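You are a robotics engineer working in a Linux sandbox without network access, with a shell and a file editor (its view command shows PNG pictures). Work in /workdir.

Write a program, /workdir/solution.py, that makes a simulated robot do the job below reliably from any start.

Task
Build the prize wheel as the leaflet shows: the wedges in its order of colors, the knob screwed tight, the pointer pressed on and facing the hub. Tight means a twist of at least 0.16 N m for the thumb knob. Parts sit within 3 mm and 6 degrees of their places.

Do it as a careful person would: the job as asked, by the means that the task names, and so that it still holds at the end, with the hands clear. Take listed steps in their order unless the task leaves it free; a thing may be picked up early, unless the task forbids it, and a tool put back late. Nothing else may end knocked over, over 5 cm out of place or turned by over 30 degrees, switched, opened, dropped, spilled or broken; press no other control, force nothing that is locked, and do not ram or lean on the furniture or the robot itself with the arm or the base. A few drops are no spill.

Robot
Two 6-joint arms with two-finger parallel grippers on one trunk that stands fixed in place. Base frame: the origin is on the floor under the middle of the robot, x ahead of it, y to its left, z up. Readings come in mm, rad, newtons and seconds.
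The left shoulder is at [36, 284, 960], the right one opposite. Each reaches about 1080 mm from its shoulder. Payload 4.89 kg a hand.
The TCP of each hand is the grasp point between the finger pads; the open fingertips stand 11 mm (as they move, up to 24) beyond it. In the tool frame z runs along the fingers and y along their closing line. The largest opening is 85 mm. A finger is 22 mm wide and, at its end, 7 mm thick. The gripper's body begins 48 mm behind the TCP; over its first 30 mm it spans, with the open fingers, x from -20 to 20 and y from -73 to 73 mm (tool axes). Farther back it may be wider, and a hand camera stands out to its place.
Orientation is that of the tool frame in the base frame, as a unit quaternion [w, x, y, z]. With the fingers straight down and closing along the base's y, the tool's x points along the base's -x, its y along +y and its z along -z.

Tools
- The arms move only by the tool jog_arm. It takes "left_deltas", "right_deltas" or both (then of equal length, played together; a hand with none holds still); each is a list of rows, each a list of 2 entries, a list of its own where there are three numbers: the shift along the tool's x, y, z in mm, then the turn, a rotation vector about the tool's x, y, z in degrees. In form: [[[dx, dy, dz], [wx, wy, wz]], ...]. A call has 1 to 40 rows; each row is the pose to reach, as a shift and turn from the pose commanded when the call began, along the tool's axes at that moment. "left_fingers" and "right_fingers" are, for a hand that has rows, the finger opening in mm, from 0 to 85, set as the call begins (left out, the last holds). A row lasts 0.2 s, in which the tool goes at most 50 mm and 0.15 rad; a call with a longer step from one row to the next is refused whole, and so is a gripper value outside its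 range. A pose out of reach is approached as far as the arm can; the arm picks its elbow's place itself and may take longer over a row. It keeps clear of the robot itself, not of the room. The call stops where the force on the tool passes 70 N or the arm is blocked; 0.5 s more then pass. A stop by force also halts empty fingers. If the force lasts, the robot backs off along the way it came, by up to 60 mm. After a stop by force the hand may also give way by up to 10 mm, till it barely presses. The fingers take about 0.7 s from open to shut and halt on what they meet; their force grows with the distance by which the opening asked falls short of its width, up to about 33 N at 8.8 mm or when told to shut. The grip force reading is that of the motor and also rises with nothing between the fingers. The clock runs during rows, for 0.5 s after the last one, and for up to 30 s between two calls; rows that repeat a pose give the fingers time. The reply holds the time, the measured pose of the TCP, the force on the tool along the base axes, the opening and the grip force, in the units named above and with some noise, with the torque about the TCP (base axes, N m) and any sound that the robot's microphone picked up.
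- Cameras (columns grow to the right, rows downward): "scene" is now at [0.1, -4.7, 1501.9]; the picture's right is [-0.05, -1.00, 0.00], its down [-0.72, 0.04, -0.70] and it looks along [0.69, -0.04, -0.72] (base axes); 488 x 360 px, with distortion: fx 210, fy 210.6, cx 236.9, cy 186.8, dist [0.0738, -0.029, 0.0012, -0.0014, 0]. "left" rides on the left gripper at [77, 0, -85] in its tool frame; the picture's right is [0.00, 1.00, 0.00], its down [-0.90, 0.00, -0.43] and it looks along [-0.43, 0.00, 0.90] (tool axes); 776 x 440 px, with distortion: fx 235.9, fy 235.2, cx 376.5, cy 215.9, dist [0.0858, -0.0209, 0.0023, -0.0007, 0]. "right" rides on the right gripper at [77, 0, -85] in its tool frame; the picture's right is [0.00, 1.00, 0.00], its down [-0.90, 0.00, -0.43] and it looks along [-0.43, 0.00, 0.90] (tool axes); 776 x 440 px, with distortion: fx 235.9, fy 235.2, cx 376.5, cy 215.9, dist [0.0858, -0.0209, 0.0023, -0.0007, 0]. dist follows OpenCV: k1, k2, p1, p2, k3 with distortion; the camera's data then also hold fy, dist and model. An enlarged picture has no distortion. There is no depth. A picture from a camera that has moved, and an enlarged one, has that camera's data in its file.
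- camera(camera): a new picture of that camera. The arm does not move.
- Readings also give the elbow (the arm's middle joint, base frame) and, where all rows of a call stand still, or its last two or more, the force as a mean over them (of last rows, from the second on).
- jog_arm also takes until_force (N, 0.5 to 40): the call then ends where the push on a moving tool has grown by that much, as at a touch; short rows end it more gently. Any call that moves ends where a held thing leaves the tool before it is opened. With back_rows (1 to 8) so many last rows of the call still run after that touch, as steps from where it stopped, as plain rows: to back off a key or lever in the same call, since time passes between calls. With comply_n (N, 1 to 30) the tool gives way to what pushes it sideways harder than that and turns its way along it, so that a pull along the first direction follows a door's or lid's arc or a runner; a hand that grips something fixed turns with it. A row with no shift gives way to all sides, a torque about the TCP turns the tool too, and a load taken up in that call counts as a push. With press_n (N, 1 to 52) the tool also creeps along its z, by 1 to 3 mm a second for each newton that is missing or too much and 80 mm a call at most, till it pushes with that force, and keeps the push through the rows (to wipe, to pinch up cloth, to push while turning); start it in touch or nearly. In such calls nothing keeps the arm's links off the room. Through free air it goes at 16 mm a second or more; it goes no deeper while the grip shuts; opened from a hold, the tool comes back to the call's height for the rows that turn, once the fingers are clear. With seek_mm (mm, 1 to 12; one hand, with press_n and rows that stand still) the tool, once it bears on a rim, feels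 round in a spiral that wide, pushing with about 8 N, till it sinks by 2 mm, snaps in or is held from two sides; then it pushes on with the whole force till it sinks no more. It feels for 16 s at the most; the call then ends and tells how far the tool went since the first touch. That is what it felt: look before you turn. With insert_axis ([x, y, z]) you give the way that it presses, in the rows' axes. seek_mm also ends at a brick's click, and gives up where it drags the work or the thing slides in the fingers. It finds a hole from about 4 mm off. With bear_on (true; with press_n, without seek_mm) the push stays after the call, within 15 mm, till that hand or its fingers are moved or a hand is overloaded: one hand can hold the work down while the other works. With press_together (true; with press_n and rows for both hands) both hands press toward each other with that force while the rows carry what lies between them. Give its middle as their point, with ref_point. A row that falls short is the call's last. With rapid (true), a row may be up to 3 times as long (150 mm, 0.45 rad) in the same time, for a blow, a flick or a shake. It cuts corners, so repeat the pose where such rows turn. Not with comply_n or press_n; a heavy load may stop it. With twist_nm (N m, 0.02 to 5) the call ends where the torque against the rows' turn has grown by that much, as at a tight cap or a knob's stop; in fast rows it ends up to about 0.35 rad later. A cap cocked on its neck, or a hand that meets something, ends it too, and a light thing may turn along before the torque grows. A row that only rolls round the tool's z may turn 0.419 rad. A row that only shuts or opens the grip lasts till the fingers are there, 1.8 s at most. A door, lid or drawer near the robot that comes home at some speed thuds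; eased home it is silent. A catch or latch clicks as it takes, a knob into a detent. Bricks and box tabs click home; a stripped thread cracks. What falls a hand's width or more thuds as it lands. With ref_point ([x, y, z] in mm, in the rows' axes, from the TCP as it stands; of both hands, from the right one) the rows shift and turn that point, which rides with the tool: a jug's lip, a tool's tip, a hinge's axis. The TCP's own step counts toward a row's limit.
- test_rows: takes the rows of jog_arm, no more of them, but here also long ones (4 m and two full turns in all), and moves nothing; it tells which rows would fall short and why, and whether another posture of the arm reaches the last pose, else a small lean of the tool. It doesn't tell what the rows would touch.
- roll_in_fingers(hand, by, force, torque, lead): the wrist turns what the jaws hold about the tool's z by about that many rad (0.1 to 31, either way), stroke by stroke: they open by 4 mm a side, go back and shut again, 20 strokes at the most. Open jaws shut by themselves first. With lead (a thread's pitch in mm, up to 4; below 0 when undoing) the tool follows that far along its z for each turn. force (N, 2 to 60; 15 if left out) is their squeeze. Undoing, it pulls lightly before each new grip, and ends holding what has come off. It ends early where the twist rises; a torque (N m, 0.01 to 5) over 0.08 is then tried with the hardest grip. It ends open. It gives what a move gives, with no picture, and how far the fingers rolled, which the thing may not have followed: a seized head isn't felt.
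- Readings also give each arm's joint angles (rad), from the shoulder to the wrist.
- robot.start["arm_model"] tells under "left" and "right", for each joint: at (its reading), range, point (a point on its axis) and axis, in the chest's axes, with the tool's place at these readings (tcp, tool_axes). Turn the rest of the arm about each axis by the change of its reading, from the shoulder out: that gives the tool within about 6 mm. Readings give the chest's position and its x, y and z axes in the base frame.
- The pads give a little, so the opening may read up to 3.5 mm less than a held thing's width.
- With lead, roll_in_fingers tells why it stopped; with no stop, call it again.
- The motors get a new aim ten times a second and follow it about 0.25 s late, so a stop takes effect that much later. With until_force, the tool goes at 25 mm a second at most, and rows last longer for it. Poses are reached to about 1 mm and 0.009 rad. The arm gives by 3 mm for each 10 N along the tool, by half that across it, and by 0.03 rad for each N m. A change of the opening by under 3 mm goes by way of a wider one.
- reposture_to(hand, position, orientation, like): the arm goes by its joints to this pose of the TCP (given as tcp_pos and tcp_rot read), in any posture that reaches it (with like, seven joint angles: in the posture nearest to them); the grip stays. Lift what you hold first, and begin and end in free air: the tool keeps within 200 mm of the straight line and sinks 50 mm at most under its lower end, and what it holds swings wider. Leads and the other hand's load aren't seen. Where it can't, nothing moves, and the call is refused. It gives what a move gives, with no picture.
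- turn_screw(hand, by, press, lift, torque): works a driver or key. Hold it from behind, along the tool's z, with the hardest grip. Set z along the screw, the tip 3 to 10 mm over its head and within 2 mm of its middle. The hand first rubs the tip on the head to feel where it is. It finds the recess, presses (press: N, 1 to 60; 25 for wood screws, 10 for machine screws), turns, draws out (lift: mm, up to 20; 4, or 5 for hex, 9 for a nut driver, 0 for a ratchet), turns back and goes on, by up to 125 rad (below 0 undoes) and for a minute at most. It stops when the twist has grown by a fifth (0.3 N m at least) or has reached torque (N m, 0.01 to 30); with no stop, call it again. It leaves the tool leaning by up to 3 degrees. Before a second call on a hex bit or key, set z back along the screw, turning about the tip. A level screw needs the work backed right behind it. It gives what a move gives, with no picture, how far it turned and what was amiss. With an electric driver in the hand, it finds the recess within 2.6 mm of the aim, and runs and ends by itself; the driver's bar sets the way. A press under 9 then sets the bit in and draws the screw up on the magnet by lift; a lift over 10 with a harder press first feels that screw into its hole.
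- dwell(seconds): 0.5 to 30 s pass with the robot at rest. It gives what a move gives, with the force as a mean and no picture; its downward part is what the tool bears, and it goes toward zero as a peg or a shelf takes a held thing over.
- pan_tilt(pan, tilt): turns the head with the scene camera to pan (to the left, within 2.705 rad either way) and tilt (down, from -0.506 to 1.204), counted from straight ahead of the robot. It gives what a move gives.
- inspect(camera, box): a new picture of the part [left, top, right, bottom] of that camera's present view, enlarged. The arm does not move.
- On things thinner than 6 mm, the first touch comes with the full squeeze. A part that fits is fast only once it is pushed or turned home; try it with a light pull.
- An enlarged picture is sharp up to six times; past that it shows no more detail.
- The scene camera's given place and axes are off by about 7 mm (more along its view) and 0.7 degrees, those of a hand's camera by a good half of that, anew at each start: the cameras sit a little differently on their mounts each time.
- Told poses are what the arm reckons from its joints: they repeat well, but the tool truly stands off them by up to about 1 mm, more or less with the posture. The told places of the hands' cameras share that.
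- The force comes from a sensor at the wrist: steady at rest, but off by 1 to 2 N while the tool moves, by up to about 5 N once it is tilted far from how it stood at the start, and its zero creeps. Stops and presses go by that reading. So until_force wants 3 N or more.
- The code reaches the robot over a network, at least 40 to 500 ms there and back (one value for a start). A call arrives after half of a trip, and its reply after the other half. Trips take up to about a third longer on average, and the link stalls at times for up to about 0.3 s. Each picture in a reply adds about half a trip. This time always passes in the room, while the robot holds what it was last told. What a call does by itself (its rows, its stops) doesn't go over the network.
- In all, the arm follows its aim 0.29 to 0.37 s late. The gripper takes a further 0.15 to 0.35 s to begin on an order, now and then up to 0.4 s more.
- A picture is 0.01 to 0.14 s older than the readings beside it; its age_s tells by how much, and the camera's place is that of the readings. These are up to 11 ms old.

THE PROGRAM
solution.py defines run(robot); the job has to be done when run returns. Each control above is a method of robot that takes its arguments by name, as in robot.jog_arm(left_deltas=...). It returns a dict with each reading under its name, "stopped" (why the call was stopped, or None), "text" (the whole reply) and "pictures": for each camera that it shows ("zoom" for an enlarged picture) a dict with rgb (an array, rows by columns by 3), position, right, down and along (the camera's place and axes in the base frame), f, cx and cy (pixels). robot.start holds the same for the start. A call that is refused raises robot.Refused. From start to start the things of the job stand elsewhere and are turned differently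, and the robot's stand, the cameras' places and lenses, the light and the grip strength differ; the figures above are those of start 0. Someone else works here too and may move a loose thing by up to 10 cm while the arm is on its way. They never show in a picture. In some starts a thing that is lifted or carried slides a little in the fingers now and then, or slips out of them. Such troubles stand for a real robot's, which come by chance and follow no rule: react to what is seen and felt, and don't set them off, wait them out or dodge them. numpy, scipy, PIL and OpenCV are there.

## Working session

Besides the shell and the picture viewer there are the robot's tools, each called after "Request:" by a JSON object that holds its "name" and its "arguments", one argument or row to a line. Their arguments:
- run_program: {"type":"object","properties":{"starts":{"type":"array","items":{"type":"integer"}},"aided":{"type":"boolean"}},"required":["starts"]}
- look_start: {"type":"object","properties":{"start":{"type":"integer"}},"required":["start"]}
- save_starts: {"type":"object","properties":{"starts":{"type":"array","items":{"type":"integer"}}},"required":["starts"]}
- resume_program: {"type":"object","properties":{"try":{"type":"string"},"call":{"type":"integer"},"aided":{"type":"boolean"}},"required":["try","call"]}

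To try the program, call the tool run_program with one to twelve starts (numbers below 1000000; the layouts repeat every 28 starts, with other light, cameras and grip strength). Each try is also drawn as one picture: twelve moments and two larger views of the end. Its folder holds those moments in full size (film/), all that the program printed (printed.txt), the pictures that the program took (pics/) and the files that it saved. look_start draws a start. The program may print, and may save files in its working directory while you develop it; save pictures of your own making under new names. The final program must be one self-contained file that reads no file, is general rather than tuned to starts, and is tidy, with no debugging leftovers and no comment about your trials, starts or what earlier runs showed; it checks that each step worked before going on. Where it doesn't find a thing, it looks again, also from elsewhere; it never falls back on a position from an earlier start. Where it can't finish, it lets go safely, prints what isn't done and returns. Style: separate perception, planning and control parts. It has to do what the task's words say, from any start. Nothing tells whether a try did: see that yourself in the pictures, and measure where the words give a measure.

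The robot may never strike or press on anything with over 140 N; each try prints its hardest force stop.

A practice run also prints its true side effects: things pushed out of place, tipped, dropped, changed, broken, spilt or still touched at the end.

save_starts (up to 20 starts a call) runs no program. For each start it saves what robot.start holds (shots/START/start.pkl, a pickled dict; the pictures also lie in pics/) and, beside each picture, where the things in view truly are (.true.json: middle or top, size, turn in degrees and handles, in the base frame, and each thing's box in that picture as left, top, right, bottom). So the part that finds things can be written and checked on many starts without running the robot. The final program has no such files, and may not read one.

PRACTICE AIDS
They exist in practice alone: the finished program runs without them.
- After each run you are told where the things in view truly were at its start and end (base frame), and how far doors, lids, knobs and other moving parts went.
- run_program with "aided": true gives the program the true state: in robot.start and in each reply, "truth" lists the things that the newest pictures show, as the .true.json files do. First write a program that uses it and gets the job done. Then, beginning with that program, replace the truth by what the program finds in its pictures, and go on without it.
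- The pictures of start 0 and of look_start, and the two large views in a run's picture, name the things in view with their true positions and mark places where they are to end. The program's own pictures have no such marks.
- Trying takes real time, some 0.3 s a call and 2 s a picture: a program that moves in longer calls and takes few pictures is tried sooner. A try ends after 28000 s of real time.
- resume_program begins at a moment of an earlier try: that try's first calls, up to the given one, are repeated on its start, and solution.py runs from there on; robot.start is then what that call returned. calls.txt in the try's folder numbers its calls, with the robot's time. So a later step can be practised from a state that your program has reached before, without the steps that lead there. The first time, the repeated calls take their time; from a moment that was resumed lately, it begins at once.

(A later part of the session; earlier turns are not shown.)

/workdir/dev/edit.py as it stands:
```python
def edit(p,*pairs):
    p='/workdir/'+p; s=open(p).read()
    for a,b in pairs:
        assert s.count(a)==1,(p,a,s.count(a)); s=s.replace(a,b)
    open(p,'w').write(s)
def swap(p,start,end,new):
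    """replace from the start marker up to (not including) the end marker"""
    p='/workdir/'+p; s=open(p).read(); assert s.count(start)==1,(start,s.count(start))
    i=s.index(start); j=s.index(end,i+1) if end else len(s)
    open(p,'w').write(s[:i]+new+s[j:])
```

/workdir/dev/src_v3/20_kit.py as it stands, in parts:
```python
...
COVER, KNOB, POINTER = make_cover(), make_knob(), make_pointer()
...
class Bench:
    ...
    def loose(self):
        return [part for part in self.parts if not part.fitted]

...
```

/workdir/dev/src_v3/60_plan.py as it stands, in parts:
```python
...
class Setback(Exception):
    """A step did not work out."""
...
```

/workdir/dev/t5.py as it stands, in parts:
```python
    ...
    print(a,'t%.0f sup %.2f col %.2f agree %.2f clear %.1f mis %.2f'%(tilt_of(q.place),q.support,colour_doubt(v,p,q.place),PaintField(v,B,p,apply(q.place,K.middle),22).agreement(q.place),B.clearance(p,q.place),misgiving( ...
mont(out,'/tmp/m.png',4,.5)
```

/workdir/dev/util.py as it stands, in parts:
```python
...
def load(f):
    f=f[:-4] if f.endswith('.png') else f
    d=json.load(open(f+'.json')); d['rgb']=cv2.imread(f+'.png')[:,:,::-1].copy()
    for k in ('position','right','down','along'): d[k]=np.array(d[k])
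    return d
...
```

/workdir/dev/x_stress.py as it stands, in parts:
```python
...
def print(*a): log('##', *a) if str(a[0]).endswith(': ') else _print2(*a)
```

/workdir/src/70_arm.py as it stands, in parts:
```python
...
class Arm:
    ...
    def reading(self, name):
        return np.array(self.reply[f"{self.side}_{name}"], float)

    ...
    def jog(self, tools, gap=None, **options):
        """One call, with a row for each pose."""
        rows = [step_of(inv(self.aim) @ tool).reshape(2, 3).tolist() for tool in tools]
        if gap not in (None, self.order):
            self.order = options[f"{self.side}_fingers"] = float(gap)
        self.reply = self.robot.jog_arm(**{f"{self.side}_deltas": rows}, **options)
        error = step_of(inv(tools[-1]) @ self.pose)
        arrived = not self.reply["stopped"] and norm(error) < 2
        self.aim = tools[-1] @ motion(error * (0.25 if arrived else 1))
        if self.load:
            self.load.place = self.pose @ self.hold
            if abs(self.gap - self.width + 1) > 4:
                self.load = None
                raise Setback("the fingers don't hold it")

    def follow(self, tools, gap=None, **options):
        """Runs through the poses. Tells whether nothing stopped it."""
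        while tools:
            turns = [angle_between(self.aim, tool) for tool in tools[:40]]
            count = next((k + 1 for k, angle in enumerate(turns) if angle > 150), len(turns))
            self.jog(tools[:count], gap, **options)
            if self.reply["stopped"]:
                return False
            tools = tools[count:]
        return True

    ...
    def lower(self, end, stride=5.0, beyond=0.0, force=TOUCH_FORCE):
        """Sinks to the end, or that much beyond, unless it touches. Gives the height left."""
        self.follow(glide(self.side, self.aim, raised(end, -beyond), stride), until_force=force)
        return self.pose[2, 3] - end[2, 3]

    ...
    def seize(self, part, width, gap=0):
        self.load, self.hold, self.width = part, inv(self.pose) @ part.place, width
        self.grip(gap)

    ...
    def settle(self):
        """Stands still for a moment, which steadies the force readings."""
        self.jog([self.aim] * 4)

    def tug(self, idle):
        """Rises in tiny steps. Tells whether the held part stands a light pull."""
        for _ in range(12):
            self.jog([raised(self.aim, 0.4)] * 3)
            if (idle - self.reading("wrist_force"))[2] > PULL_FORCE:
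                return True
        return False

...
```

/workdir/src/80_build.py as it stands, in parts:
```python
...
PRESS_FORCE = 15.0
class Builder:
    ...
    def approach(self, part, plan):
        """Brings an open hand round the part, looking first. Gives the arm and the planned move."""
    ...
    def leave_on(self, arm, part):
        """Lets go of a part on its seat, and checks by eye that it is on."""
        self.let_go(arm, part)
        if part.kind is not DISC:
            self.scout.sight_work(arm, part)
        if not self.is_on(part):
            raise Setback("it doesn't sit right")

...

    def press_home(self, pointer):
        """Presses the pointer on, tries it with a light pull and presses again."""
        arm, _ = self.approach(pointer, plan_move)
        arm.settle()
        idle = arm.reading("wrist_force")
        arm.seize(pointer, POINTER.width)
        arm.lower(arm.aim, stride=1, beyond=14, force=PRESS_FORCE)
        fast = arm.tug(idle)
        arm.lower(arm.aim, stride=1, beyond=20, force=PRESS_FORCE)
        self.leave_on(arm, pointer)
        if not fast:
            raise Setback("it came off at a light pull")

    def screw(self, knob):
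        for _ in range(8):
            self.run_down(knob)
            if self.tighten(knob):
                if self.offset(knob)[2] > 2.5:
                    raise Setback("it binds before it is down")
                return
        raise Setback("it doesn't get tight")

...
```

```bash
cd /workdir && python3 - <<'EOF'
import glob,re,collections
c=collections.Counter(); seq=collections.Counter()
for f in sorted(glob.glob('runs/*/log.txt')):
    cur='start'; s=[]; done=False
    for l in open(f):
        if l.startswith('## Fitted'): cur=l.strip().split(': ')[-1]; done|='pointer' in l
        m=re.match(r'\s+\d+ \d+s . n\d+ (.*?)\[.* j6 -?\d+ ?(.*)',l)
        if m:
            h=re.split(r'row|stopped|ended|the ',m.group(2))[0].strip()
            if h:
                c[(h,'after '+cur.split()[-1])]+=1
                if cur=='knob': s.append(h+'@'+m.group(1).strip())
    if done: seq[tuple(s)]+=1
for k,v in c.most_common(): print(v,k)
for k,v in seq.most_common(): print(v,k)
EOF
```

```text
43 ('snap', 'after knob')
17 ('pop', 'after knob')
9 ('thud', 'after start')
2 ('thud', 'after wedge')
1 ('pop', 'after pointer')
1 ('snap', 'after pointer')
1 ('thud', 'after cover')
8 ('snap@until=15.0',)
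5 ('snap@until=5.0',)
4 ()
2 ('snap@fingers=40.0',)
2 ('snap@press=8 seek=3',)
2 ('snap@until=15.0', 'pop@until=3.0', 'snap@until=15.0')
1 ('snap@until=5.0', 'pop@fingers=0.0', 'snap@until=15.0', 'pop@until=6', 'snap@until=15.0', 'pop@until=6', 'snap@until=15.0', 'pop@fingers=0.0', 'snap@until=15.0', 'pop@until=6', 'snap@until=15.0')
1 ('snap@until=5.0', 'pop@fingers=0.0', 'snap@until=15.0', 'pop@until=6', 'snap@until=15.0', 'pop@until=10', 'snap@until=5.0')
1 ('snap@until=5.0', 'pop@until=6', 'snap@until=15.0')
1 ('snap@until=15.0', 'pop@', 'snap@until=15.0', 'pop@', 'snap@until=15.0')
1 ('snap@until=15.0', 'pop@', 'snap@until=15.0')
1 ('snap@fingers=40.1',)
```

```bash
cd /workdir && for f in runs/*/log.txt; do if grep -q "Fitted: pointer" $f && ! grep -q snap $f; then echo $f $(grep -c "heard" $(dirname $f)/solution.py); fi; done; grep -l "pop" runs/*/log.txt; python3 - <<'EOF'
import pickle,glob
s=pickle.load(open(sorted(glob.glob('shots/*/start.pkl'))[0],'rb')); print([k for k in s])
EOF
```

```text
runs/016_start13/log.txt 1
runs/016_start15/log.txt 1
runs/016_start19/log.txt 1
runs/016_start22/log.txt 1
runs/012_start20/log.txt
runs/012_start27/log.txt
runs/012_start3/log.txt
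runs/012_start9/log.txt
runs/013_start61/log.txt
runs/013_start66/log.txt
runs/013_start68/log.txt
runs/017_start51/log.txt
runs/018_start88/log.txt
['stopped', 'text', 'time', 'left_tcp_pos', 'left_tcp_rot', 'left_wrist_force', 'left_wrist_torque', 'left_finger_gap', 'left_grasp_force', 'left_joint angles', 'left_elbow', 'right_tcp_pos', 'right_tcp_rot', 'right_wrist_force', 'right_wrist_torque', 'right_finger_gap', 'right_grasp_force', 'right_joint angles', 'right_elbow', 'chest position', 'chest axes', 'head pan, tilt', 'pictures', 'arm_model']
```

```bash
cd /workdir && for r in 016_start13 016_start15; do echo == $r; grep -n "^##" runs/$r/log.txt | cut -c1-100 | tail -8;  n=$(grep -n "Fitted: pointer" runs/$r/log.txt | cut -d: -f1); head -$n runs/$r/log.txt | tail -24 | grep -v "^    [a-z]" | tr -s ' ' | cut -c1-170; done; tail -20 runs/016_start13/solution.py | cut -c1-200
```

```text
== 016_start13
1099:## Trouble with the pointer: no grasp gets it to its seat
1111:## Trouble with the pointer: no grasp gets it to its seat
1123:## Trouble with the pointer: no grasp gets it to its seat
1135:## Trouble with the pointer: no grasp gets it to its seat
1147:## Trouble with the pointer: no grasp gets it to its seat
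1148:## FAILED 9 attempts with the pointer failed
1149:## Fitted: pointer
1152:## The prize wheel is complete.
 847 2797s r n18 [803.9 -31.8 890. ] F [-0.2 -0.4 0.4] Mz 0.02 g 85.1 0.0 j6 -9 
848 group stand [804.2 -31.4 740.2] y-93.8 t0.1 sup 0.90 moved [0.5 0.4] 0.0 err [-1.7 1.1 0.2 0. 0. -0.8] tilt 0 0.1s
849 group disc [803.9 -31.7 770.2] y-101.3 t0.1 sup 0.65 moved [-0.3 -0.3] 0.0 err [-1.2 -0.3 0.2 0. -0. -0.3] tilt 0 0.8s
 850 2804s r n18 [ 380.6 -380.4 1169.9] F [0.8 0.2 0.2] Mz 0.0 g 85.1 0.1 j6 -17 
 851 2808s l n17 [838.3 58.8 954.9] F [-0.7 -0.8 2. ] Mz 0.0 g 85.1 0.1 j6 -9 
852 sight pointer [746.8 -58.6 823.1] y-6.8 t122.4 sup 0.70 col 0.00 moved [-115.3 -109.7 83.1 127.3 -27.5 49.5] free [ 0.1 0.1 -0.3] 0.68 err [ -5.8 -20.8 39.1 -88.1 -11
 853 2832s l n7 [724.7 -55.9 875.4] F [-1.5 -1.4 2.5] Mz 0.11 g 85.1 0.0 j6 -10 
854 sight pointer [776.5 -55.4 747.1] y124.5 t5.7 sup 0.65 col 0.10 moved [-32.4 -54.4 51.6 -30.1 114.5 20.2] free [-0. 0. -0.4] 0.68 err [ -26.9 0.3 -36.9 -3.1 -5.9 -106
## Trouble with the pointer: no grasp gets it to its seat
 855 2867s l n18 [ 379.8 380.1 1170.1] F [ 0.1 -1.1 1.6] Mz -0.03 g 85.1 0.0 j6 -18 
survey 7.9s missing []
 859 2881s r n18 [804.1 -31.9 890.4] F [-0.6 -0.5 1.1] Mz 0.01 g 85.1 0.0 j6 -9 
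860 group stand [804. -31.3 740.1] y-93.8 t0.1 sup 0.89 moved [0.1 0.4] -0.0 err [-1.8 0.9 0.1 0.1 0.1 -0.8] tilt 0 0.0s
861 group disc [803.7 -31.7 770.2] y-101.3 t0.1 sup 0.65 moved [-0.3 -0.4] -0.0 err [-1.2 -0.6 0.2 0.1 -0. -0.3] tilt 0 0.9s
 862 2888s r n18 [ 380.4 -380.2 1170.1] F [0.4 0.1 0.9] Mz 0.0 g 85.1 0.1 j6 -17 
 863 2892s l n17 [837.8 58.4 954.2] F [-0.5 -0.8 2.3] Mz -0.02 g 85.1 0.0 j6 -9 
864 sight pointer [747.1 -57.3 825.5] y-5.2 t122.2 sup 0.68 col 0.01 moved [-114.4 -108.4 85.5 127. -25.8 48.6] free [-0.1 0. -0.3] 0.68 err [ -7. -21.4 41.5 -87. -115.5 
 865 2916s l n7 [724.1 -55.1 877.8] F [-1.2 -1.7 2.1] Mz 0.14 g 85.1 0.1 j6 -10 
866 sight pointer [727.6 -35.1 757.9] y-36.7 t44.1 sup 0.65 col 0.04 moved [ -62. -38.3 11.4 -108.2 8.6 -114.1] free [-0. -0.4 -0.2] 0.64 err [-12. -50.5 -26.1 -42.5 25.3
## Trouble with the pointer: no grasp gets it to its seat
## FAILED 9 attempts with the pointer failed
## Fitted: pointer
== 016_start15
934:## Trouble with the pointer: no grasp gets it to its seat
955:## Trouble with the pointer: no grasp gets it to its seat
971:## Trouble with the pointer: no grasp gets it to its seat
986:## Trouble with the pointer: no grasp gets it to its seat
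1008:## Trouble with the pointer: it doesn't stay put
1009:## FAILED 9 attempts with the pointer failed
1010:## Fitted: pointer
1013:## The prize wheel is complete.
 739 2046s l n18 [ 380.4 380.8 1169.7] F [ 0.5 -0.6 1. ] Mz -0.02 g 40.1 0.1 j6 -18 
survey 7.8s missing []
 743 2058s l n17 fingers=85.0 [821.6 123.1 889.2] F [-0.6 -0.5 1. ] Mz -0.01 g 85.3 0.0 j6 -10 
744 group stand [821.8 123.1 739.7] y-87.3 t0.0 sup 0.91 moved [-0.2 -0.2] -0.0 err [-1.2 -1.1 -0.3 -0. 0. -0.3] tilt 0 0.0s
745 group disc [822. 123.5 769.9] y-84.6 t0.1 sup 0.72 moved [0.2 0.4] -0.0 err [-1.6 -0.9 -0.1 -0.1 0.1 0.4] tilt 0 0.8s
 746 2061s l n5 [797.1 46. 956.4] F [-0.3 -0.3 1.5] Mz -0.02 g 85.3 0.0 j6 -9 
747 sight pointer [827.9 77.8 777.6] y0.7 t66.0 sup 0.60 col 0.01 moved [ 21.2 31.4 37.6 59.1 29.9 -16.8] free [0. 0.1 0.1] 0.60 err [ 16.6 -256.4 37.6 63.3 21.6 -30.9] t
 748 2084s l n4 [827.9 55.2 913. ] F [-0.7 -0.9 1.3] Mz 0.0 g 85.3 0.0 j6 -9 
749 sight pointer [817. 85.9 803.9] y65.4 t72.5 sup 0.61 col 0.01 moved [-23.4 18.3 0.7 8.6 1.6 110.3] free [ 0. -0.1 0. ] 0.61 err [ 8.3 -245.6 63.9 64.6 -43.2 66.7] til
plan pointer right lean 5 head -180 cost 100 [747.9 -97.1 740. ] y180.0 t0.0 1.0s
 750 2107s l n18 [ 379.9 380.5 1170.7] F [ 0.2 -0.2 0.7] Mz -0.03 g 85.3 0.1 j6 -18 
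 751 2112s r n20 [829.3 55.5 862.3] F [-1.1 -2.3 0.7] Mz -0.18 g 40.1 0.1 j6 75 
752 sight pointer [837.9 68.2 817.8] y-77.4 t122.0 sup 0.68 col 0.04 moved [ 9.6 -10.8 27.1 -33.4 -63.6 -2.8] free [-0. -0. 0.] 0.68 err [ 23.5 -268.4 77.8 69.6 -100.4 7.
plan pointer right lean -75 head 0 cost 215 [747.9 -97.1 740. ] y-60.0 t0.0 0.6s
 753 2136s r n24 [831.2 40.9 894.8] F [-1.1 -0.9 -0.8] Mz -0.06 g 40.1 0.1 j6 -43 
 754 2138s r n4 [831. 40.9 867.1] F [-1. -0.7 -0.2] Mz -0.06 g 40.1 0.0 j6 -47 
755 sight pointer [856.5 32.8 798. ] y-56.5 t77.2 sup 0.58 col 0.04 moved [ 11.1 -33.7 27. -57.9 14.7 1.9] free [-0. 0. 0.2] 0.56 err [ 31.6 -307.5 58. 22.8 -74.9 -29.3] 
plan pointer right lean -50 head 0 cost 55 [822.9 -82.1 740. ] y-90.0 t0.0 1.1s
 756 2172s r n16 [835.3 18.5 862.8] F [-1.2 -0.7 -0.8] Mz -0.01 g 40.1 0.0 j6 22 
757 sight pointer [844.2 38.6 735.7] y-77.6 t3.3 sup 0.59 col 0.04 moved [-57. -28.3 -3.7 -74.6 37.7 -49. ] free [-0.3 -0.3 -0.7] 0.59 err [ 21.4 -298.6 -4.3 -1.9 3.1 -93
## Trouble with the pointer: it doesn't stay put
## FAILED 9 attempts with the pointer failed
## Fitted: pointer
        part = arm.load
        if part and not o and left[part] and len(tools) > 8 and apart(tools[-1] @ arm.hold, B.seat(part)) < 5:
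            left[part] -= 1; k = int(rng.integers(1, len(tools)))
            follow(arm, tools[:k]); arm.load = None
            follow(arm, (tools[k:] + tools[-1:] * 3)[:4], arm.width + 4); part.place = arm.pose @ arm.hold
            arm.look(widened(part.corners, 200)); S.scene.look(widened(part.corners, 400)); T, tilt = _truth(part)
            print('DROP', part.name, 'from %.0f' % (part.place[2, 3] - 740), 'went %.0f' % apart(T, part.place), 'z %.0f' % (T[2, 3] - 740), 'tilt', tilt)
            raise Setback('')
        return follow(arm, tools, gap, **o)
    Arm.follow = dropping
    persist = b.persist
    def lenient(subject, *a):
        try: persist(subject, *a)
        except Setback as e:
            print('FAILED', e)
            if subject in ('kit', 'collar', 'disc'): raise
            lost = [p for p in B.parts if p.name == subject][0]; lost.fitted = True; lost.place = B.seat(lost)
    b.persist = lenient
_print2 = print
def print(*a): log('##', *a) if str(a[0]).endswith(': ') else _print2(*a)
```

```bash
cd /workdir && sed -n 185,301p src/20_kit.py
```

```text
@dataclass(eq=False)
class Part:
    name: str
    kind: Kind
    colour: tuple = None
    place: np.ndarray = None
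    fitted: bool = False
    letdowns: list = field(default_factory=list)    # tool poses at which work on it went wrong

    @property
    def corners(self):
        return apply(self.place, self.kind.corners)

    @property
    def centre(self):
        return apply(self.place, self.kind.middle)

    @property
    def solids(self):
        into_part = inv(self.place)
        return [planes @ into_part for planes in self.kind.shape.solids]


def solids_of(things):
    return [planes for thing in things for planes in thing.solids]


def shape_of(things, frame):
    return sum((thing.kind.shape.moved(inv(frame) @ thing.place) for thing in things), Shape())


class Bench:
    """What is known of the things on the table. A place of None is an unknown place."""

    def __init__(self):
        self.leaflet = Part("leaflet", LEAFLET)
        self.stand = Part("stand", STAND, (95, 65, 45))
        self.collar = Part("collar", COLLAR, (240, 238, 222))
        self.disc = Part("disc", DISC, (170, 178, 178))
        self.wedges = [Part(f"{name} wedge", WEDGE, paint) for name, paint in WEDGE_COLOURS.items()]
        self.cover = Part("hub cover", COVER, (185, 130, 20))
        self.knob = Part("knob", KNOB, (40, 40, 40))
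        self.pointer = Part("pointer", POINTER, (225, 50, 40))
        self.pockets = {}   # the bearing of each wedge's pocket on the disc
        self.table = None   # the middle of the table, which stands square to the robot

    @property
    def left_edge(self):
        """The y of the table's left edge, along which a wall runs."""
        return self.table[1] + TABLE_SIZE[1] / 2

    def inset(self, points):
        """How far points lie inside the table's edges."""
        return (TABLE_SIZE / 2 - np.abs(points[..., :2] - self.table)).min(-1)

    def grid(self, spacing, inset):
        """Points all over the table."""
        axes = (np.arange(inset - half, half - inset + 1, spacing) for half in TABLE_SIZE / 2)
        return self.table + list(itertools.product(*axes))

    @property
    def parts(self):
        """The parts in the order of the leaflet's steps."""
        return [self.collar, self.disc, *self.wedges, self.cover, self.knob, self.pointer]

    @property
    def loose(self):
        return [part for part in self.parts if not part.fitted]

    @property
    def assembly(self):
        return [self.stand] + [part for part in self.parts if part.fitted]

    @property
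    def wheel(self):
        return [part for part in (self.disc, *self.wedges, self.cover) if part.fitted]

    def all_but(self, *others):
        return [thing for thing in (self.leaflet, self.stand, *self.parts)
                if thing.place is not None and thing not in others]

    def clearance(self, part, place):
        """How far the part, at a place, would be above what is under it."""
        points = apply(place, part.kind.shape.points)
        ground, sky = np.full(len(points), TABLE_Z), 200 * UP
        for planes in solids_of(self.all_but(part)):
            enter, leave = passage(at_height(points[:, :2], TABLE_Z), sky, planes)
            ground = np.maximum(ground, TABLE_Z + sky[2] * leave * (enter < leave))
        return np.percentile(points[:, 2] - ground, 5)

    def seat(self, part):
        if part.kind is WEDGE:
            return self.disc.place @ turn(z=self.pockets[part]) @ shift(PEG_CIRCLE, 0, POCKET_FLOOR)
        return self.stand.place @ SEATS[part.kind]

    def levels(self, part):
        """The heights on which the part is likely to rest."""
        if part.kind in (STAND, KNOB):
            return [TABLE_Z]
        seat = SEATS[DISC][2, 3] + POCKET_FLOOR if part.kind is WEDGE else SEATS[part.kind][2, 3]
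        return [TABLE_Z, TABLE_Z + seat]

    def move_stand(self, place):
        change = place @ inv(self.stand.place)
        for thing in self.assembly:
            thing.place = change @ thing.place

    def move_wheel(self, place):
        self.move_stand(place @ turn(z=yaw_of(inv(place) @ self.stand.place)) @ inv(SEATS[DISC]))
        self.disc.place = place
        for wedge in self.wedges:
            if wedge.fitted:
                wedge.place = self.seat(wedge)
```

```bash
cd /workdir && cat src/40_find.py
```

```text
def flatten(view, plane, cells, cell):
    """A grid of so many cells each way on a plane, the view laid onto it, and what it covers."""
    steps = cell * np.arange(-cells, cells + 1)
    grid = apply(plane, np.stack(np.meshgrid(steps, steps, [0]), axis=-1)[:, :, 0])
    pixels = view.project(grid)
    px_per_cell = cell * view.lens.focal[0] / norm(plane[:3, 3] - view.eye)
    smooth = cv2.GaussianBlur(view.image, (0, 0), max(0.3, 0.4 * px_per_cell))
    return grid, sample(smooth, pixels), view.lens.covers(pixels)


class EdgeField:
    """A view's edges on a plane, for finding outlines of some radius within reach of its middle.

    The edges' angles are doubled, so that it doesn't matter which side of an edge is brighter.
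    """

    def __init__(self, view, plane, reach, radius, cell):
        self.plane, self.cell, self.size = plane, cell, int(radius / cell) + 2
        grid, flat, covered = flatten(view, plane, int(reach / cell) + self.size, cell)
        dx, dy = gradients(flat, 0.8)
        xx, yy, xy = (dx * dx).sum(2), (dy * dy).sum(2), (dx * dy).sum(2)
        floor = (1.5 + 0.02 * cv2.blur(flat.mean(2), (15, 15))) ** 2
        doubled = np.dstack([xx - yy, 2 * xy]) * (covered / (xx + yy + floor))[..., None]
        self.field = cv2.GaussianBlur(doubled.astype(np.float32), (0, 0), 0.6)
        self.spots = grid[self.size:, self.size:]

    def hits(self, points, tangents, period, count):
        """The poses on the plane where an outline shows best, each with its clarity."""
        best = best_yaw = -1.0
        for yaw in np.arange(0, period or 1, np.clip(240 / (self.size * self.cell), 2, 9)):
            column, row, _ = np.round(apply(turn(z=yaw), points).T / self.cell).astype(int)
            pattern = np.zeros((2 * self.size + 1, 2 * self.size + 1, 2), np.float32)
            np.add.at(pattern, (row + self.size, column + self.size),
                      -direction(2 * (bearing(tangents.T) + yaw)) / len(points))
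            score = cv2.matchTemplate(self.field, pattern, cv2.TM_CCORR)
            best_yaw, best = np.where(score > best, yaw, best_yaw), np.maximum(score, best)
        return [(pose(self.spots[at], self.plane[:3, :3]) @ turn(z=best_yaw[at]), float(best[at]))
                for at in peaks_of(best, count, max(self.size // 2, 8), 0.2)]


def peaks_of(scores, count, spacing, least):
    """The rows and columns of the highest scores that lie apart."""
    scores, peaks = scores.copy(), []
    while len(peaks) < count and scores.max() > least:
        row, column = divmod(int(scores.argmax()), scores.shape[1])
        peaks.append((row, column))
        cv2.circle(scores, (column, row), spacing, least, -1)
    return peaks


def level_hits(view, kind, centre, reach, count, z=TABLE_Z):
    """Upright poses within reach of the centre where a kind's plan shows, each with its clarity."""
    cell = float(np.clip(kind.radius / 40, 1.0, 1.6 if kind is DISC else 3.0))
    points, tangents, top = kind.plan.points, kind.plan.edges[:, 3:6], kind.plan.points[0, 2]
    edges = EdgeField(view, shift(*centre, z + top), reach, kind.radius, cell)
    hits = [(raised(place, -top), clarity)
            for place, clarity in edges.hits(points, tangents, kind.period, count)]
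    return [(right_way_round(view, place) if kind is STAND else place, clarity)
            for place, clarity in hits if view.shows(apply(place, points)).mean() > 0.5]


def right_way_round(view, place):
    """The stand's board looks the same both ways; its axle and post do not."""
    contrast = cv2.dilate(norm(np.dstack(view.slopes), axis=2), np.ones((5, 5)))
    fittings = STAND.shape.points[STAND.shape.points[:, 2] > BOARD_TOP + 1]
    return max(STAND.lookalikes(place),
               key=lambda way: sample(contrast, view.project(apply(way, fittings))[None]).mean())


# How a paint may look on a top face and on a side: its range of brightness, and the most glare.
LIGHTINGS = (((0.45, 1.7), 250), ((0.3, 1.3), 50))
ANY_LIGHTING, TABLE_LIGHTING = ((0.25, 1.6), 130), ((0.4, 1.4), 0)


def dimmed(colours):
    """Over-bright colours brought down to 255, with their hue kept."""
    return colours * 255 / np.maximum(colours.max(-1, keepdims=True), 255)


@functools.cache
def looks_of(paint, gains, glare):
    gain, haze = np.meshgrid(np.linspace(*gains, 20), np.arange(0, glare + 1, 12))
    looks = ((gain.reshape(-1, 1) * paint) ** 1.5 + haze.reshape(-1, 1) ** 1.5) ** (1 / 1.5)
    return KDTree(dimmed(looks))


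def paint_miss(colours, paint, gains, glare):
    """How far colours lie from the nearest look of a paint."""
    return looks_of(paint, gains, glare).query(dimmed(colours))[0]


def colour_doubt(view, part, place):
    """How unlike the part's paint the view is at that place, and how much more like a rival's."""
    faces = [view.colours(apply(place, points)) for points in part.kind.faces]
    paints = [part.colour, *(WEDGE_COLOURS.values() if part.kind is WEDGE else ())]
    misses = [[paint_miss(np.median(colours, axis=0), paint, *lighting) for paint in paints]
              for colours, lighting in zip(faces, LIGHTINGS) if len(colours)]
    if not misses:
        return 1.0 if faces else 0.1
    misses = np.mean(misses, axis=0)
    return misses[0] / 150 + (misses[0] - misses.min()) / 30


def attitudes_of(kind, step=12):
    """Poses of every tilt, round the part's middle, but for their turn about the vertical."""
    for tilt in range(0, 181, step):
        for spin in np.arange(0, kind.period or 1, step / np.sin(np.radians(tilt)).clip(0.01)):
            yield turn(x=tilt) @ turn(z=spin) @ shift(*-kind.middle)


class PaintField:
    """Where a part's paint shows round a point, on a plane that faces the camera.

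    A cell is 1 for the paint and -1 for another colour. It is 0 where it is hidden, and where
    its colour may as well be that of the things known to be there.
    """
    CELLS = 16      # in the part's size

    def __init__(self, view, bench, part, point, cells):
        self.kind, self.eye, self.cell = part.kind, view.eye, part.kind.size / self.CELLS
        self.plane = pose(point, Rotation.align_vectors(view.eye - point, UP)[0].as_matrix())
        self.grid, flat, _ = flatten(view, self.plane, cells, self.cell)
        colours = flat * view.balance
        miss = paint_miss(colours, part.colour, *ANY_LIGHTING)
        on_table = bench.inset(along_sight(view.eye, self.grid, TABLE_Z)) > 5
        rival = np.where(on_table, paint_miss(colours, TABLE_COLOUR, *TABLE_LIGHTING), miss)
        for thing in bench.all_but(part):
            covered = shadow_of(thing.solids, self.grid, view.eye)
            near = grown(covered, 1)
            other = paint_miss(colours[near], thing.colour or part.colour, *ANY_LIGHTING)
            rival[~grown(~covered, 1)] = np.inf
            rival[near] = np.minimum(rival[near], other)
        nearer = (self.grid - part.kind.size * unit(self.grid - view.eye)).reshape(-1, 3)
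        shown = view.shows(nearer).reshape(miss.shape)
        self.values = np.float32(np.trunc((rival.clip(0, 45) - miss) / 8).clip(-1, 1) * shown)

    def spots(self, count):
        """Points on the sight lines to the largest patches of the paint."""
        share = cv2.GaussianBlur(self.values.clip(0), (0, 0), self.CELLS / 2,
                                 borderType=cv2.BORDER_CONSTANT)
        return [self.grid[at] for at in peaks_of(share, count, 2 * self.CELLS, 0.15)]

    def silhouette(self, place, grid):
        return shadow_of(self.kind.shape.moved(place).solids, grid, self.eye)

    def agreement(self, place):
        """How well the paint fills the part's silhouette without spilling over; at most 1."""
        inside = self.silhouette(place, self.grid)
        rim = grown(inside, 3) & ~inside
        return self.values[inside].mean() - self.values[rim].clip(0).mean()

    def hits(self):
        """For each attitude of the part, the pose whose silhouette suits best, with its score."""
        half, centre = self.CELLS + 2, len(self.grid) // 2
        window = self.grid[centre - half:centre + half + 1, centre - half:centre + half + 1]
        attitudes = list(attitudes_of(self.kind))
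        masks = np.float32([self.silhouette(self.plane @ way, window) for way in attitudes])
        yaws, scores = range(0, 360, 10), []
        for yaw in yaws:
            turning = cv2.getRotationMatrix2D((centre, centre), yaw, 1)
            turned = cv2.warpAffine(self.values, turning, None)
            windows = sliding_window_view(turned, window.shape[:2])
            scores.append(np.tensordot(windows, masks, ((2, 3), (1, 2))))
        for attitude, score in zip(attitudes, np.moveaxis(scores, -1, 0)):
            k, row, column = np.unravel_index(score.argmax(), score.shape)
            offset = self.cell * (np.array([column, row]) + half - centre)
            yield self.plane @ turn(z=yaws[k]) @ shift(*offset) @ attitude, score.max()


def paint_spots(view, bench, part, near, count=2):
    """Points on the sight lines to the largest patches of a part's paint, in a view of a point."""
    span = norm(view.eye - near) * norm(view.lens.size / 2 / view.lens.focal)
    cells = int(min(span, 400) * PaintField.CELLS / part.kind.size)
    return PaintField(view, bench, part, near, cells).spots(count)


def tumbled_guesses(view, bench, part):
    """Distinct poses of any tilt at which the part's silhouette suits a patch of its paint."""
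    steepest = 181 if part.kind.pinches else 50
    for spot in paint_spots(view, bench, part, part.centre):
        for height in (13, 35, 60):
            point = along_sight(view.eye, spot, TABLE_Z + height)
            hits, taken = PaintField(view, bench, part, point, 26).hits(), []
            for place, _ in sorted(hits, key=lambda hit: -hit[1]):
                turns = [angle_between(part.kind.twin(other, place), place) for other in taken]
                if tilt_of(place) < steepest and min(turns, default=180) > 30:
                    taken.append(place)
                if len(taken) == 4:
                    break
            yield from taken


def colour_balance(view, centre, radius):
    """The gains that give the table on a ring around a point its known colour."""
    ring = np.vstack([circle(radius + extra) + centre for extra in (0, 10, 20)])
    return view.balance * TABLE_COLOUR / np.median(view.colours(at_height(ring, TABLE_Z)), axis=0)


def search(view, kind, centre, reach, count):
    """Sightings of things of one kind that stand on the table near a point."""
    spread, tries = kind.spread(3, 3, 8, 1, 1, 3), 1 + int(kind.radius // 2)
    return [replace(fit(view, kind.shape, place, spread, tries), clarity=clarity)
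            for place, clarity in level_hits(view, kind, centre, reach, count)]


def doubt(sighting, part):
    """Below zero where the sighting may well be of the part."""
    return colour_doubt(sighting.view, part, sighting.place) + 0.1 - sighting.merit


def assign(parts, sightings):
    """Pairs parts of one kind with their sightings; parts without one are left out."""
    def middle(sighting):
        return apply(sighting.standing_at(TABLE_Z, kind), kind.plan.points.mean(0))

    kind, distinct = parts[0].kind, []
    for sighting in sorted(sightings, key=lambda sighting: -sighting.merit):
        if all(norm(middle(sighting) - middle(other)) > 35 for other in distinct):
            distinct.append(sighting)
    doubts = np.array([[min(doubt(sighting, part), 0) for sighting in distinct] for part in parts])
    return {parts[row]: distinct[column] for row, column in zip(*linear_sum_assignment(doubts))
            if doubts[row, column] < 0}


def find_parts(bench, patches, parts):
    """Sightings of the parts that lie on the table, in views that come with their middles."""
    found = {}
    for kind in dict.fromkeys(part.kind for part in parts):
        alike = [part for part in parts if part.kind is kind]
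        count = {STAND: 1, DISC: 1, WEDGE: 10}.get(kind, 4)
        found |= assign(alike, [sighting for view, centre in patches
                                for sighting in search(view, kind, centre, 330, count)
                                if bench.inset(sighting.place[:2, 3]) > 10])
    return found


def measure(view, kind, guess, levels):
    """A sighting near the guess: upright on one of the levels, if the view allows that."""
    free = fit(view, kind.shape, guess, kind.spread(3, 3, 5, 2.5, 2.5, 3))
    level = kind.spread(1.5, 1.5, 0.4, 0.2, 0.2, 2)
    resting = [fit(view, kind.shape, free.standing_at(z, kind), level)
               for z in levels if abs(z - free.place[2, 3]) < 8]
    return max(resting + [free], key=lambda sighting: sighting.support - 0.08 * (sighting is free))


def measure_held(view, kind, tool, hold):
    """A sighting of a held part. It can slide and turn between the pads, but not tip them."""
    grasp = inv(hold)
    pads = upright(*grasp[:3, 3], bearing(grasp[:2, 1]) - 90)
    spread = kind.spread(2.5, 0.7, 3, 0.6, 4, 3)
    seen = fit(view, kind.shape.moved(inv(pads)), tool @ hold @ pads, spread)
    return replace(seen, place=seen.place @ inv(pads))


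def settled(sighting, bench, part):
    """The sighting's place, slid along the line of sight till the part rests on something."""
    point = apply(sighting.place, part.kind.middle)
    places = [sighting.slid(point, point[2] + change) for change in range(-24, 25, 2)]
    return min(places, key=lambda place: abs(bench.clearance(part, place))
               + abs(place - sighting.place)[2, 3] / 4)


def lettering_agrees(view, kind, place):
    """Lettering tells a part's top from its underside, and from its empty seat."""
    top_shows = apply(inv(place), view.eye)[2] > 0
    colours = view.colours(apply(place, np.multiply(kind.lettering, [1, 1, top_shows])))
    if len(colours) < len(kind.lettering) / 2:
        return True
    return top_shows == (norm(np.subtract(*np.percentile(colours, [90, 10], axis=0))) > 60)


def misgiving(sighting, bench, part, by_silhouette):
    """A closer judgement than doubt, for views from a hand."""
    view, place, kind = sighting.view, sighting.place, part.kind
    total = doubt(sighting, part) + max(TABLE_Z - 6 - kind.foot(place)[2], 0) / 30
    if kind.lettering and not lettering_agrees(view, kind, place):
        total += 0.7
    if by_silhouette:
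        agreement = PaintField(view, bench, part, apply(place, kind.middle), 22).agreement(place)
        total += 0.15 + (0.6 - agreement) * (0.3 if tilt_of(place) < 45 else 0.8)
    if tilt_of(place) > 45:
        total += max(abs(bench.clearance(part, place)) - 4, 0) / 60
    return total


def level_sightings(view, bench, part, reach, heights):
    """Sightings at the best of the places where a part's outline shows, level, at the heights."""
    centre = part.place[:2, 3]
    hits = [hit for z in heights for hit in level_hits(view, part.kind, centre, reach, 6, z)]
    hits.sort(key=lambda hit: colour_doubt(view, part, hit[0]) - hit[1])
    for place, _ in hits[:2 + len(heights)]:
        yield measure(view, part.kind, place, bench.levels(part))


def tilted_sightings(view, bench, part, level_place):
    """Sightings of a part on patches of its paint, and upside down where it seemed level."""
    flipped = level_place @ shift(z=part.kind.height) @ turn(x=180)
    guesses = [flipped] if part.kind.pinches else []
    for guess in (*guesses, *tumbled_guesses(view, bench, part)):
        rough = fit(view, part.kind.shape, guess, part.kind.spread(4, 4, 4, 6, 6, 6))
        yield measure(view, part.kind, settled(rough, bench, part), bench.levels(part))


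def recognise(view, bench, part, reach, lost=False, leeway=0.0):
    """The best sighting of a part near its last place, or None. A lost part may lie any way."""
    kind, any_way = part.kind, lost or tilt_of(part.place) > 10
    judge = functools.cache(lambda sighting: misgiving(sighting, bench, part, any_way))
    best = measure(view, kind, part.place, bench.levels(part))
    if lost or misgiving(best, bench, part, False) > -0.55:
        heights = [part.place[2, 3], *TABLE_Z + np.arange(0, 75 * any_way, 9)]
        if judge(best) > -0.7:
            best = min([best, *level_sightings(view, bench, part, reach, heights)], key=judge)
        if judge(best) > -0.7 and any_way:
            best = min([best, *tilted_sightings(view, bench, part, best.place)], key=judge)
        if best.support + leeway < 0.55 or judge(best) - leeway > -0.3:
            return None
    if tilt_of(best.place) > 10 and kind.foot(best.place)[2] < TABLE_Z + 6:
        best.place = best.slid(kind.foot(best.place), TABLE_Z)
    return replace(best, place=kind.twin(best.place, part.place))


def recognise_group(view, group, z):
    """A sighting of the first of several things that move as one. It stands at that height."""
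    base, shape = group[0], shape_of(group, group[0].place)

    def surprise(place):
        change = place @ inv(base.place)
        return (sum(colour_doubt(view, thing, change @ thing.place) for thing in group[1:])
                + abs(yaw_of(change)) / 100)

    def fit_near(place):
        guess = min(base.kind.lookalikes(place), key=surprise)
        return fit(view, shape, guess, base.kind.spread(3, 3, 0.5, 0.2, 0.2, 2.5))

    best = fit_near(upright(*base.place[:2, 3], z, yaw_of(base.place)))
    if best.support < 0.75:
        for place, _ in level_hits(view, base.kind, base.place[:2, 3], 110, 1, z):
            other = fit_near(place)
            best = other if other.support > best.support + 0.15 else best
    return best


def calibrate(sightings, known=()):
    """A camera's mount from (part, sighting) pairs, given that the parts lie on the table.

    Gives the mount, the parts' places and how far the worst sighting is at odds with them,
    in multiples of an edge's tolerance. Known parts stay put.
    """
    parts = list(dict.fromkeys(part for part, _ in sightings))
    freedom = [0.1 if part in known else 100 for part in parts]
    spread = np.r_[4, 4, 8, 0.5, 0.5, 0.5, np.repeat(freedom, 3)]
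    pairings = []
    for part, seen in sightings:
        matches = Matches(seen.view, part.kind.shape, part.kind.twin(seen.place, part.place), 1)
        pairings.append((part, matches, *matches.pair(0, matches.tolerance)))

    def unpack(values):
        return motion(values[:6]), {
            part: upright(*part.place[:2, 3] + step[:2], TABLE_Z, yaw_of(part.place) + step[2])
            for part, step in zip(parts, values[6:].reshape(-1, 3))}

    def misfits(values):
        mount, places = unpack(values)
        return [(matches.shifts(places[part], mount) - misses) * np.sqrt(shares) / matches.tolerance
                for part, matches, misses, shares in pairings]

    values = least_squares(lambda values: np.concatenate([*misfits(values), values / spread / 5]),
                           np.zeros(len(spread)), max_nfev=20).x
    worst = max(norm(misfit) for misfit, (part, _) in zip(misfits(values), sightings)
                if part in (known or parts))
    return *unpack(values), worst


def find_table(view, near):
    """The middle of the table, near a point; or None."""
    rim = loop(rectangle(*TABLE_SIZE), 0, spacing=10)
    edges = EdgeField(view, shift(*near, TABLE_Z), 300, TABLE_SIZE.max() / 2, 5)
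    hits = edges.hits(rim.points, rim.edges[:, 3:6], 0, 1)
    return hits[0][0][:2, 3] if hits else None


def find_leaflet(view, stand):
    """The pose of the white sheet behind the stand, or None."""
    pale = cv2.GaussianBlur((view.image * view.balance).min(2).astype(np.float32), (0, 0), 1.5)
    border = loop(rectangle(*SHEET_SIZE), 0, spacing=50).moved(SHEET).edges
    feet = np.array(list(itertools.product(range(80, 400, 7), range(-220, 221, 7)))) + stand[:2, 3]
    options = []
    for yaw in range(-30, 31, 3):
        inside, outside = (
            sample(pale, view.project(at_height(feet, TABLE_Z)[:, None]
                                      + apply(turn(z=yaw), border[:, :3] + out * border[:, 6:9])))
            for out in (-4, 5))
        contrast = np.tanh((inside - outside) / 60).mean(1)
        options.append((contrast.max(), *feet[contrast.argmax()], TABLE_Z, yaw))
    contrast, *best = max(options)
    return upright(*best) if contrast > 0.3 else None


def read_leaflet(view, place, wedges):
    """Each wedge's bearing in the leaflet's view from above, with the pointer at 0; or None."""
    across, up = (np.arange(-size / 2, size / 2, 1.5) for size in SHEET_SIZE)
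    grid = np.stack(np.meshgrid(across, up, [0.0]), axis=-1)[:, :, 0]
    page = sample(view.image, view.project(apply(place @ SHEET, grid)))
    page *= 245 / np.percentile(page, 75, axis=(0, 1))
    misses = np.minimum([paint_miss(page, wedge.colour, (0.65, 1.15), 40) for wedge in wedges], 100)
    options = []
    for radius in (11, 14, 18):     # of the ring of samples, in the page's cells
        by_sector = np.zeros((8, *misses.shape), np.float32)
        for k, side, scale in itertools.product(range(8), (-10, 0, 10), (0.85, 1.15)):
            right, above = np.round(radius * scale * direction(SECTOR * k + side)).astype(int)
            by_sector[k] += np.roll(misses, (-above, -right), axis=(1, 2)) / 6
        total = by_sector.min(0).sum(0)
        row, column = np.unravel_index(total.argmin(), total.shape)
        options.append((total.min(), by_sector[:, :, row, column].copy()))
    table = min(options, key=lambda option: option[0])[1]
    sectors, colours = linear_sum_assignment(table)
    if table[sectors, colours].max() > 45 or (table.argmin(1) != colours).sum() > 1:
        return None
    return {wedges[colour]: SECTOR * sector for sector, colour in zip(sectors, colours)}
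```

```bash
cd /workdir/dev && python3 - <<'EOF'
from edit import *
edit('src/20_kit.py',
('''        self.table = None   # the middle of the table, which stands square to the robot
''','''        self.table = None   # the middle of the table, which stands square to the robot
        self.pointer_fast = False
'''))
edit('src/70_arm.py',
('''        if self.load:
            self.load.place = self.pose @ self.hold
''','''        self.listen()
        if self.load:
            self.load.place = self.pose @ self.hold
'''),
('''    def follow(self, tools, gap=None, **options):
''','''    def listen(self):
        """The pointer snaps as it takes on its post, and pops as it comes loose."""
        heard = self.reply.get("heard") or ""
        self.bench.pointer_fast = (self.bench.pointer_fast or "snap" in heard) and "pop" not in heard

    def follow(self, tools, gap=None, **options):
'''))
swap('src/80_build.py','    def press_home(','    def screw(','''    def press_home(self, pointer):
        """Presses the pointer on. If it isn't heard to snap, a light pull tries it."""
        arm, _ = self.approach(pointer, plan_move)
        arm.settle()
        idle = arm.reading("wrist_force")
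        arm.seize(pointer, POINTER.width)
        arm.lower(arm.aim, stride=1, beyond=14, force=PRESS_FORCE)
        if not self.bench.pointer_fast:
            self.bench.pointer_fast = arm.tug(idle)
            arm.lower(arm.aim, stride=1, beyond=20, force=PRESS_FORCE)
        self.leave_on(arm, pointer)
        if not self.bench.pointer_fast:
            raise Setback("it hasn't snapped on")

''')
edit('src/70_arm.py',('''        self.bench.pointer_fast = (self.bench.pointer_fast or "snap" in heard) and "pop" not in heard
''','''        if "snap" in heard or "pop" in heard:
            self.bench.pointer_fast = "pop" not in heard
'''))
EOF
cd /workdir && python3 build.py final && python3 dev/lint.py; sed -n 60,140p dev/hook.py | cut -c1-220; cat dev/t4.py
```

```text
2103 lines
0 long lines of 2103
def _a_sur(r, t, sc, *a):
    log('survey %.1fs' % t, 'missing', [p.name for p in sc.bench.loose if p not in r])
    for p, s in r.items(): log('   ', p.name, _p(p.place), 'sup %.2f merit %.2f doubt %.2f' % (s.support, s.merit, doubt(s, p)), _true(p))
def _state(*a):
    b = _B[0]; B = b.bench
    st = dict(parts={p.name: (p.place, p.fitted, B.pockets.get(p)) for p in [B.leaflet, B.stand] + B.parts}, table=B.table, order=[w.name for w in B.wedges], n=_N[0],
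              eyes={e.name: {k: (v.__dict__ if k == 'lens' else v) for k, v in e.__dict__.items() if k != 'robot'} for e in [b.scout.scene] + [x.eye for x in b.scout.arms.values()]})
    pickle.dump(st, open('state%03d.pkl' % _N[0], 'wb')); log('STATE', _N[0]); _flush()
def _a_stock(r, t, sc):
    log('stock', 'table', sc.bench.table, 'leaflet', _p(sc.bench.leaflet.place), 'bal', sc.scene.balance, [a.eye.balance for a in sc.arms.values()])
    for p in sc.bench.all_but(sc.bench.leaflet): log('   ', p.name, _p(p.place), _true(p))
    _state()
def _a_plan(r, t, b, part): log('plan', part.name, r.side, 'lean %.0f head %.0f cost %.0f' % (np.degrees(np.arctan2(-r.grasp[2, 0], -r.grasp[2, 2])), bearing(r.grasp[:2, 1]) - 90, r.cost), _p(r.goal), '%.1fs' % t)
G = globals()
for _n, _f in (('recognise', _a_rec), ('recognise_group', _a_grp), ('measure_held', _a_mea), ('calibrate', _a_cal), ('plan_move', _a_plan), ('plan_stroke', _a_plan)): _wrap(G, _n, _f)
_wrap(Scout, 'survey', _a_sur); _wrap(Scout, 'take_stock', _a_stock); _wrap(Builder, 'install', _state); _wrap(Builder, 'is_on', _a_on); _wrap(Arm, 'lower', _a_low)
RESUME = None
def extra(b): pass
def run(robot):
    R = _Robot(robot); t0 = time.time()
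    if RESUME:
        st = pickle.loads(zlib.decompress(base64.b64decode(RESUME))); _N[0] = st['n']
        R.start = dict(R.dwell(seconds=0.5)); R.start['pictures'] = {n: R.camera(camera=n)['pictures'][n] for n in st['eyes']}
    b = Builder(R); _B.append(b)
    if RESUME:
        B = b.bench; B.table = st['table']; B.wedges.sort(key=lambda w: st['order'].index(w.name))
        for p in [B.leaflet, B.stand] + B.parts:
            p.place, p.fitted, k = st['parts'][p.name]
            if k is not None: B.pockets[p] = k
        for e in [b.scout.scene] + [x.eye for x in b.scout.arms.values()]: e.mount, e.balance = st['eyes'][e.name]['mount'], st['eyes'][e.name]['balance']
        b.scout.take_stock = lambda: None
    try: extra(b); b.build()
    except Exception: print(traceback.format_exc()[-900:])
    finally: _print('calls', _N[0], 'cpu %.0f wall %.0f' % (time.process_time(), time.time() - t0)); _flush()
"""python3 t4.py filter runs...: re-run recognise on recorded cases"""
from t1 import *
def bench_of(c):
    if 'things' not in c: return bench_at(c['run'],c['n'])
    B=Bench(); B.table=c['table']
    for p in [B.leaflet,B.stand]+B.parts: p.place,p.fitted=c['things'].get(p.name,(None,False))
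    return B
def again(c,leeway=9):
    B=bench_of(c); p=[p for p in [B.stand]+B.parts if p.name==c['name']][0]; p.place=c['place']; v=view_of(G,c); lost=c['args'][1] is True or c['args'][2] is True
    r=recognise(v,B,p,c['args'][0],lost,leeway); return B,p,v,r,misgiving(r,B,p,lost)
if __name__=='__main__':
  out=[]
  for run in sys.argv[2:]:
    txt=[]
    for c in cases(run):
        lost=c['what']=='sight' and (c['args'][1] is True or c['args'][2] is True); n=c['n']; name=c.get('name','')
        if c['what']!='sight' or not c['true'] or not eval(sys.argv[1]): continue
        B,p,v,r,m=again(c); T=c['true'][0]; d=norm(apply(r.place,p.kind.middle)[:2]-apply(T,p.kind.middle)[:2]); right=d<8 and abs(tilt_of(r.place)-c['true'][1])<8
        vis=v.lens.covers(v.project(apply(T,p.kind.middle)),25); ok=m<-.3 and r.support>.55
        if ok==right==vis: txt.append('%d:%.1f'%(n,m))
        else: txt.append('[%d %s d%.0f t%.0f/%d s%.2f m%.2f vis%d]'%(n,name[:3],d,tilt_of(r.place),c['true'][1],r.support,m,vis)); out.append(draw(G,v,p.kind.shape,r.place,'%s %d'%(run[9:],n)))
    print(run,' '.join(txt),flush=True)
  if out: mont(out,'/tmp/m%s.png'%os.environ.get('O',''),6,.36)
```

```bash
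cd /workdir && ls runs/021_start2819/pics | grep png | tr '\n' ' ' | cut -c1-3000; awk '{d=$2-p; p=$2; if (d>9) print $1,$4,d}' runs/021_start2819/calls.txt | tr '\n' ';'
```

```text
000_left.png 000_right.png 000_scene.png 004_zoom.png 005_zoom.png 006_zoom.png 007_zoom.png 008_zoom.png 009_zoom.png 012_zoom.png 013_zoom.png 014_zoom.png 017_zoom.png 020_zoom.png 022_zoom.png 025_zoom.png 027_zoom.png 031_zoom.png 032_zoom.png 033_zoom.png 036_zoom.png 038_zoom.png 041_zoom.png 043_zoom.png 046_zoom.png 048_zoom.png 049_zoom.png 050_zoom.png 051_zoom.png 053_zoom.png 054_zoom.png 056_zoom.png 064_zoom.png 065_zoom.png 067_zoom.png 068_zoom.png 074_zoom.png 075_zoom.png 077_zoom.png 085_zoom.png 087_zoom.png 093_zoom.png 095_zoom.png 103_zoom.png 104_zoom.png 106_zoom.png 107_zoom.png 109_zoom.png 110_zoom.png 116_zoom.png 117_zoom.png 121_zoom.png 128_zoom.png 129_zoom.png 132_zoom.png 133_zoom.png 138_zoom.png 139_zoom.png 145_zoom.png 147_zoom.png 154_zoom.png 155_zoom.png 157_zoom.png 158_zoom.png 164_zoom.png 165_zoom.png 171_zoom.png 177_zoom.png 178_zoom.png 181_zoom.png 182_zoom.png 187_zoom.png 188_zoom.png 190_zoom.png 197_zoom.png 198_zoom.png 200_zoom.png 201_zoom.png 207_zoom.png 208_zoom.png 211_zoom.png 214_zoom.png 215_zoom.png 216_zoom.png 219_zoom.png 220_zoom.png 223_zoom.png 226_zoom.png 228_zoom.png 235_zoom.png 236_zoom.png 238_zoom.png 239_zoom.png 244_zoom.png 245_zoom.png 247_zoom.png 254_zoom.png 255_zoom.png 257_zoom.png 258_zoom.png 263_zoom.png 264_zoom.png 266_zoom.png 273_zoom.png 274_zoom.png 276_zoom.png 277_zoom.png 282_zoom.png 283_zoom.png 287_zoom.png 288_zoom.png 289_zoom.png 290_zoom.png 291_zoom.png 292_zoom.png 293_zoom.png 294_zoom.png 295_zoom.png 296_zoom.png 298_zoom.png 300_zoom.png 302_zoom.png 305_zoom.png 308_zoom.png 310_zoom.png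 313_zoom.png 316_zoom.png 318_zoom.png 321_zoom.png 323_zoom.png 325_zoom.png 329_zoom.png 331_zoom.png 333_zoom.png 336_zoom.png 339_zoom.png 341_zoom.png 343_zoom.png 346_zoom.png 349_zoom.png 351_zoom.png 354_zoom.png 356_zoom.png 359_zoom.png 361_zoom.png 363_zoom.png 364_zoom.png 365_zoom.png 368_zoom.png 369_zoom.png 371_zoom.png 373_zoom.png 375_zoom.png 377_zoom.png 379_zoom.png 383_zoom.png 385_zoom.png 387_zoom.png 389_zoom.png 392_zoom.png 399_zoom.png 400_zoom.png 402_zoom.png 403_zoom.png 408_zoom.png 409_zoom.png 412_zoom.png 419_zoom.png 420_zoom.png 421_zoom.png 424_zoom.png 425_zoom.png 427_zoom.png 429_zoom.png 431_zoom.png 437_zoom.png 438_zoom.png 440_zoom.png 441_zoom.png 446_zoom.png 447_zoom.png 449_zoom.png 456_zoom.png 457_zoom.png 459_zoom.png 460_zoom.png 465_zoom.png 466_zoom.png 471_zoom.png 523_zoom.png 527_zoom.png 538_zoom.png 539_zoom.png 542_zoom.png 549_zoom.png 550_zoom.png 552_zoom.png 553_zoom.png 558_zoom.png 559_zoom.png 561_zoom.png 578_zoom.png 579_zoom.png 
8 inspect 27.6;42 inspect 29.4;188 jog_arm 22.7;194 jog_arm 13.1;196 jog_arm 13.5;268 jog_arm 9.8;273 jog_arm 9.2;275 jog_arm 10.5;277 jog_arm 11.7;284 jog_arm 9.6;288 jog_arm 10.5;291 jog_arm 10;295 jog_arm 11.1;298 jog_arm 13.3;300 jog_arm 10.3;302 jog_arm 9.1;304 jog_arm 11.7;307 jog_arm 9.8;311 jog_arm 12.4;316 jog_arm 9.2;320 jog_arm 11.1;324 jog_arm 24.2;329 jog_arm 10;331 jog_arm 10.2;335 jog_arm 9.4;337 jog_arm 10.5;340 jog_arm 9.2;344 jog_arm 13.3;346 jog_arm 10;377 jog_arm 14.1;
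```

```bash
cd /workdir && cat mont.py | head -30; python3 - <<'EOF'
import cv2,numpy as np
ims=[]
for n in (211,219,220,223,244,287,288,293,294,295,298,300,302,368,369,371,373,375,377,379):
    im=cv2.imread('runs/021_start2819/pics/%03d_zoom.png'%n); s=300/max(im.shape[:2]); im=cv2.resize(im,None,fx=s,fy=s,interpolation=cv2.INTER_AREA)
    c=np.zeros((300,300,3),np.uint8); c[:im.shape[0],:im.shape[1]]=im; cv2.putText(c,str(n),(4,20),0,.7,(0,255,255),2); ims.append(c)
cv2.imwrite('/tmp/m.png',np.vstack([np.hstack(ims[i:i+5]) for i in range(0,20,5)]))
EOF
```

```text
import sys, numpy as np, cv2
def mont(files,out,cols=2,scale=1.0):
    ims=[cv2.imread(f) if isinstance(f,str) else f for f in files]
    ims=[cv2.resize(i,None,fx=scale,fy=scale,interpolation=cv2.INTER_CUBIC if scale>1 else cv2.INTER_AREA) for i in ims]
    h=max(i.shape[0] for i in ims); w=max(i.shape[1] for i in ims)
    rows=(len(ims)+cols-1)//cols
    M=np.zeros((rows*h,cols*w,3),np.uint8)
    for k,i in enumerate(ims):
        r,c=divmod(k,cols); M[r*h:r*h+i.shape[0],c*w:c*w+i.shape[1]]=i
        if isinstance(files[k],str): cv2.putText(M,files[k].split('/')[-1][:-4],(c*w+3,r*h+12),0,0.4,(0,255,255),1)
    cv2.imwrite(out,M)
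if __name__=='__main__':
    mont(sys.argv[4:],sys.argv[1],int(sys.argv[2]),float(sys.argv[3]))
```

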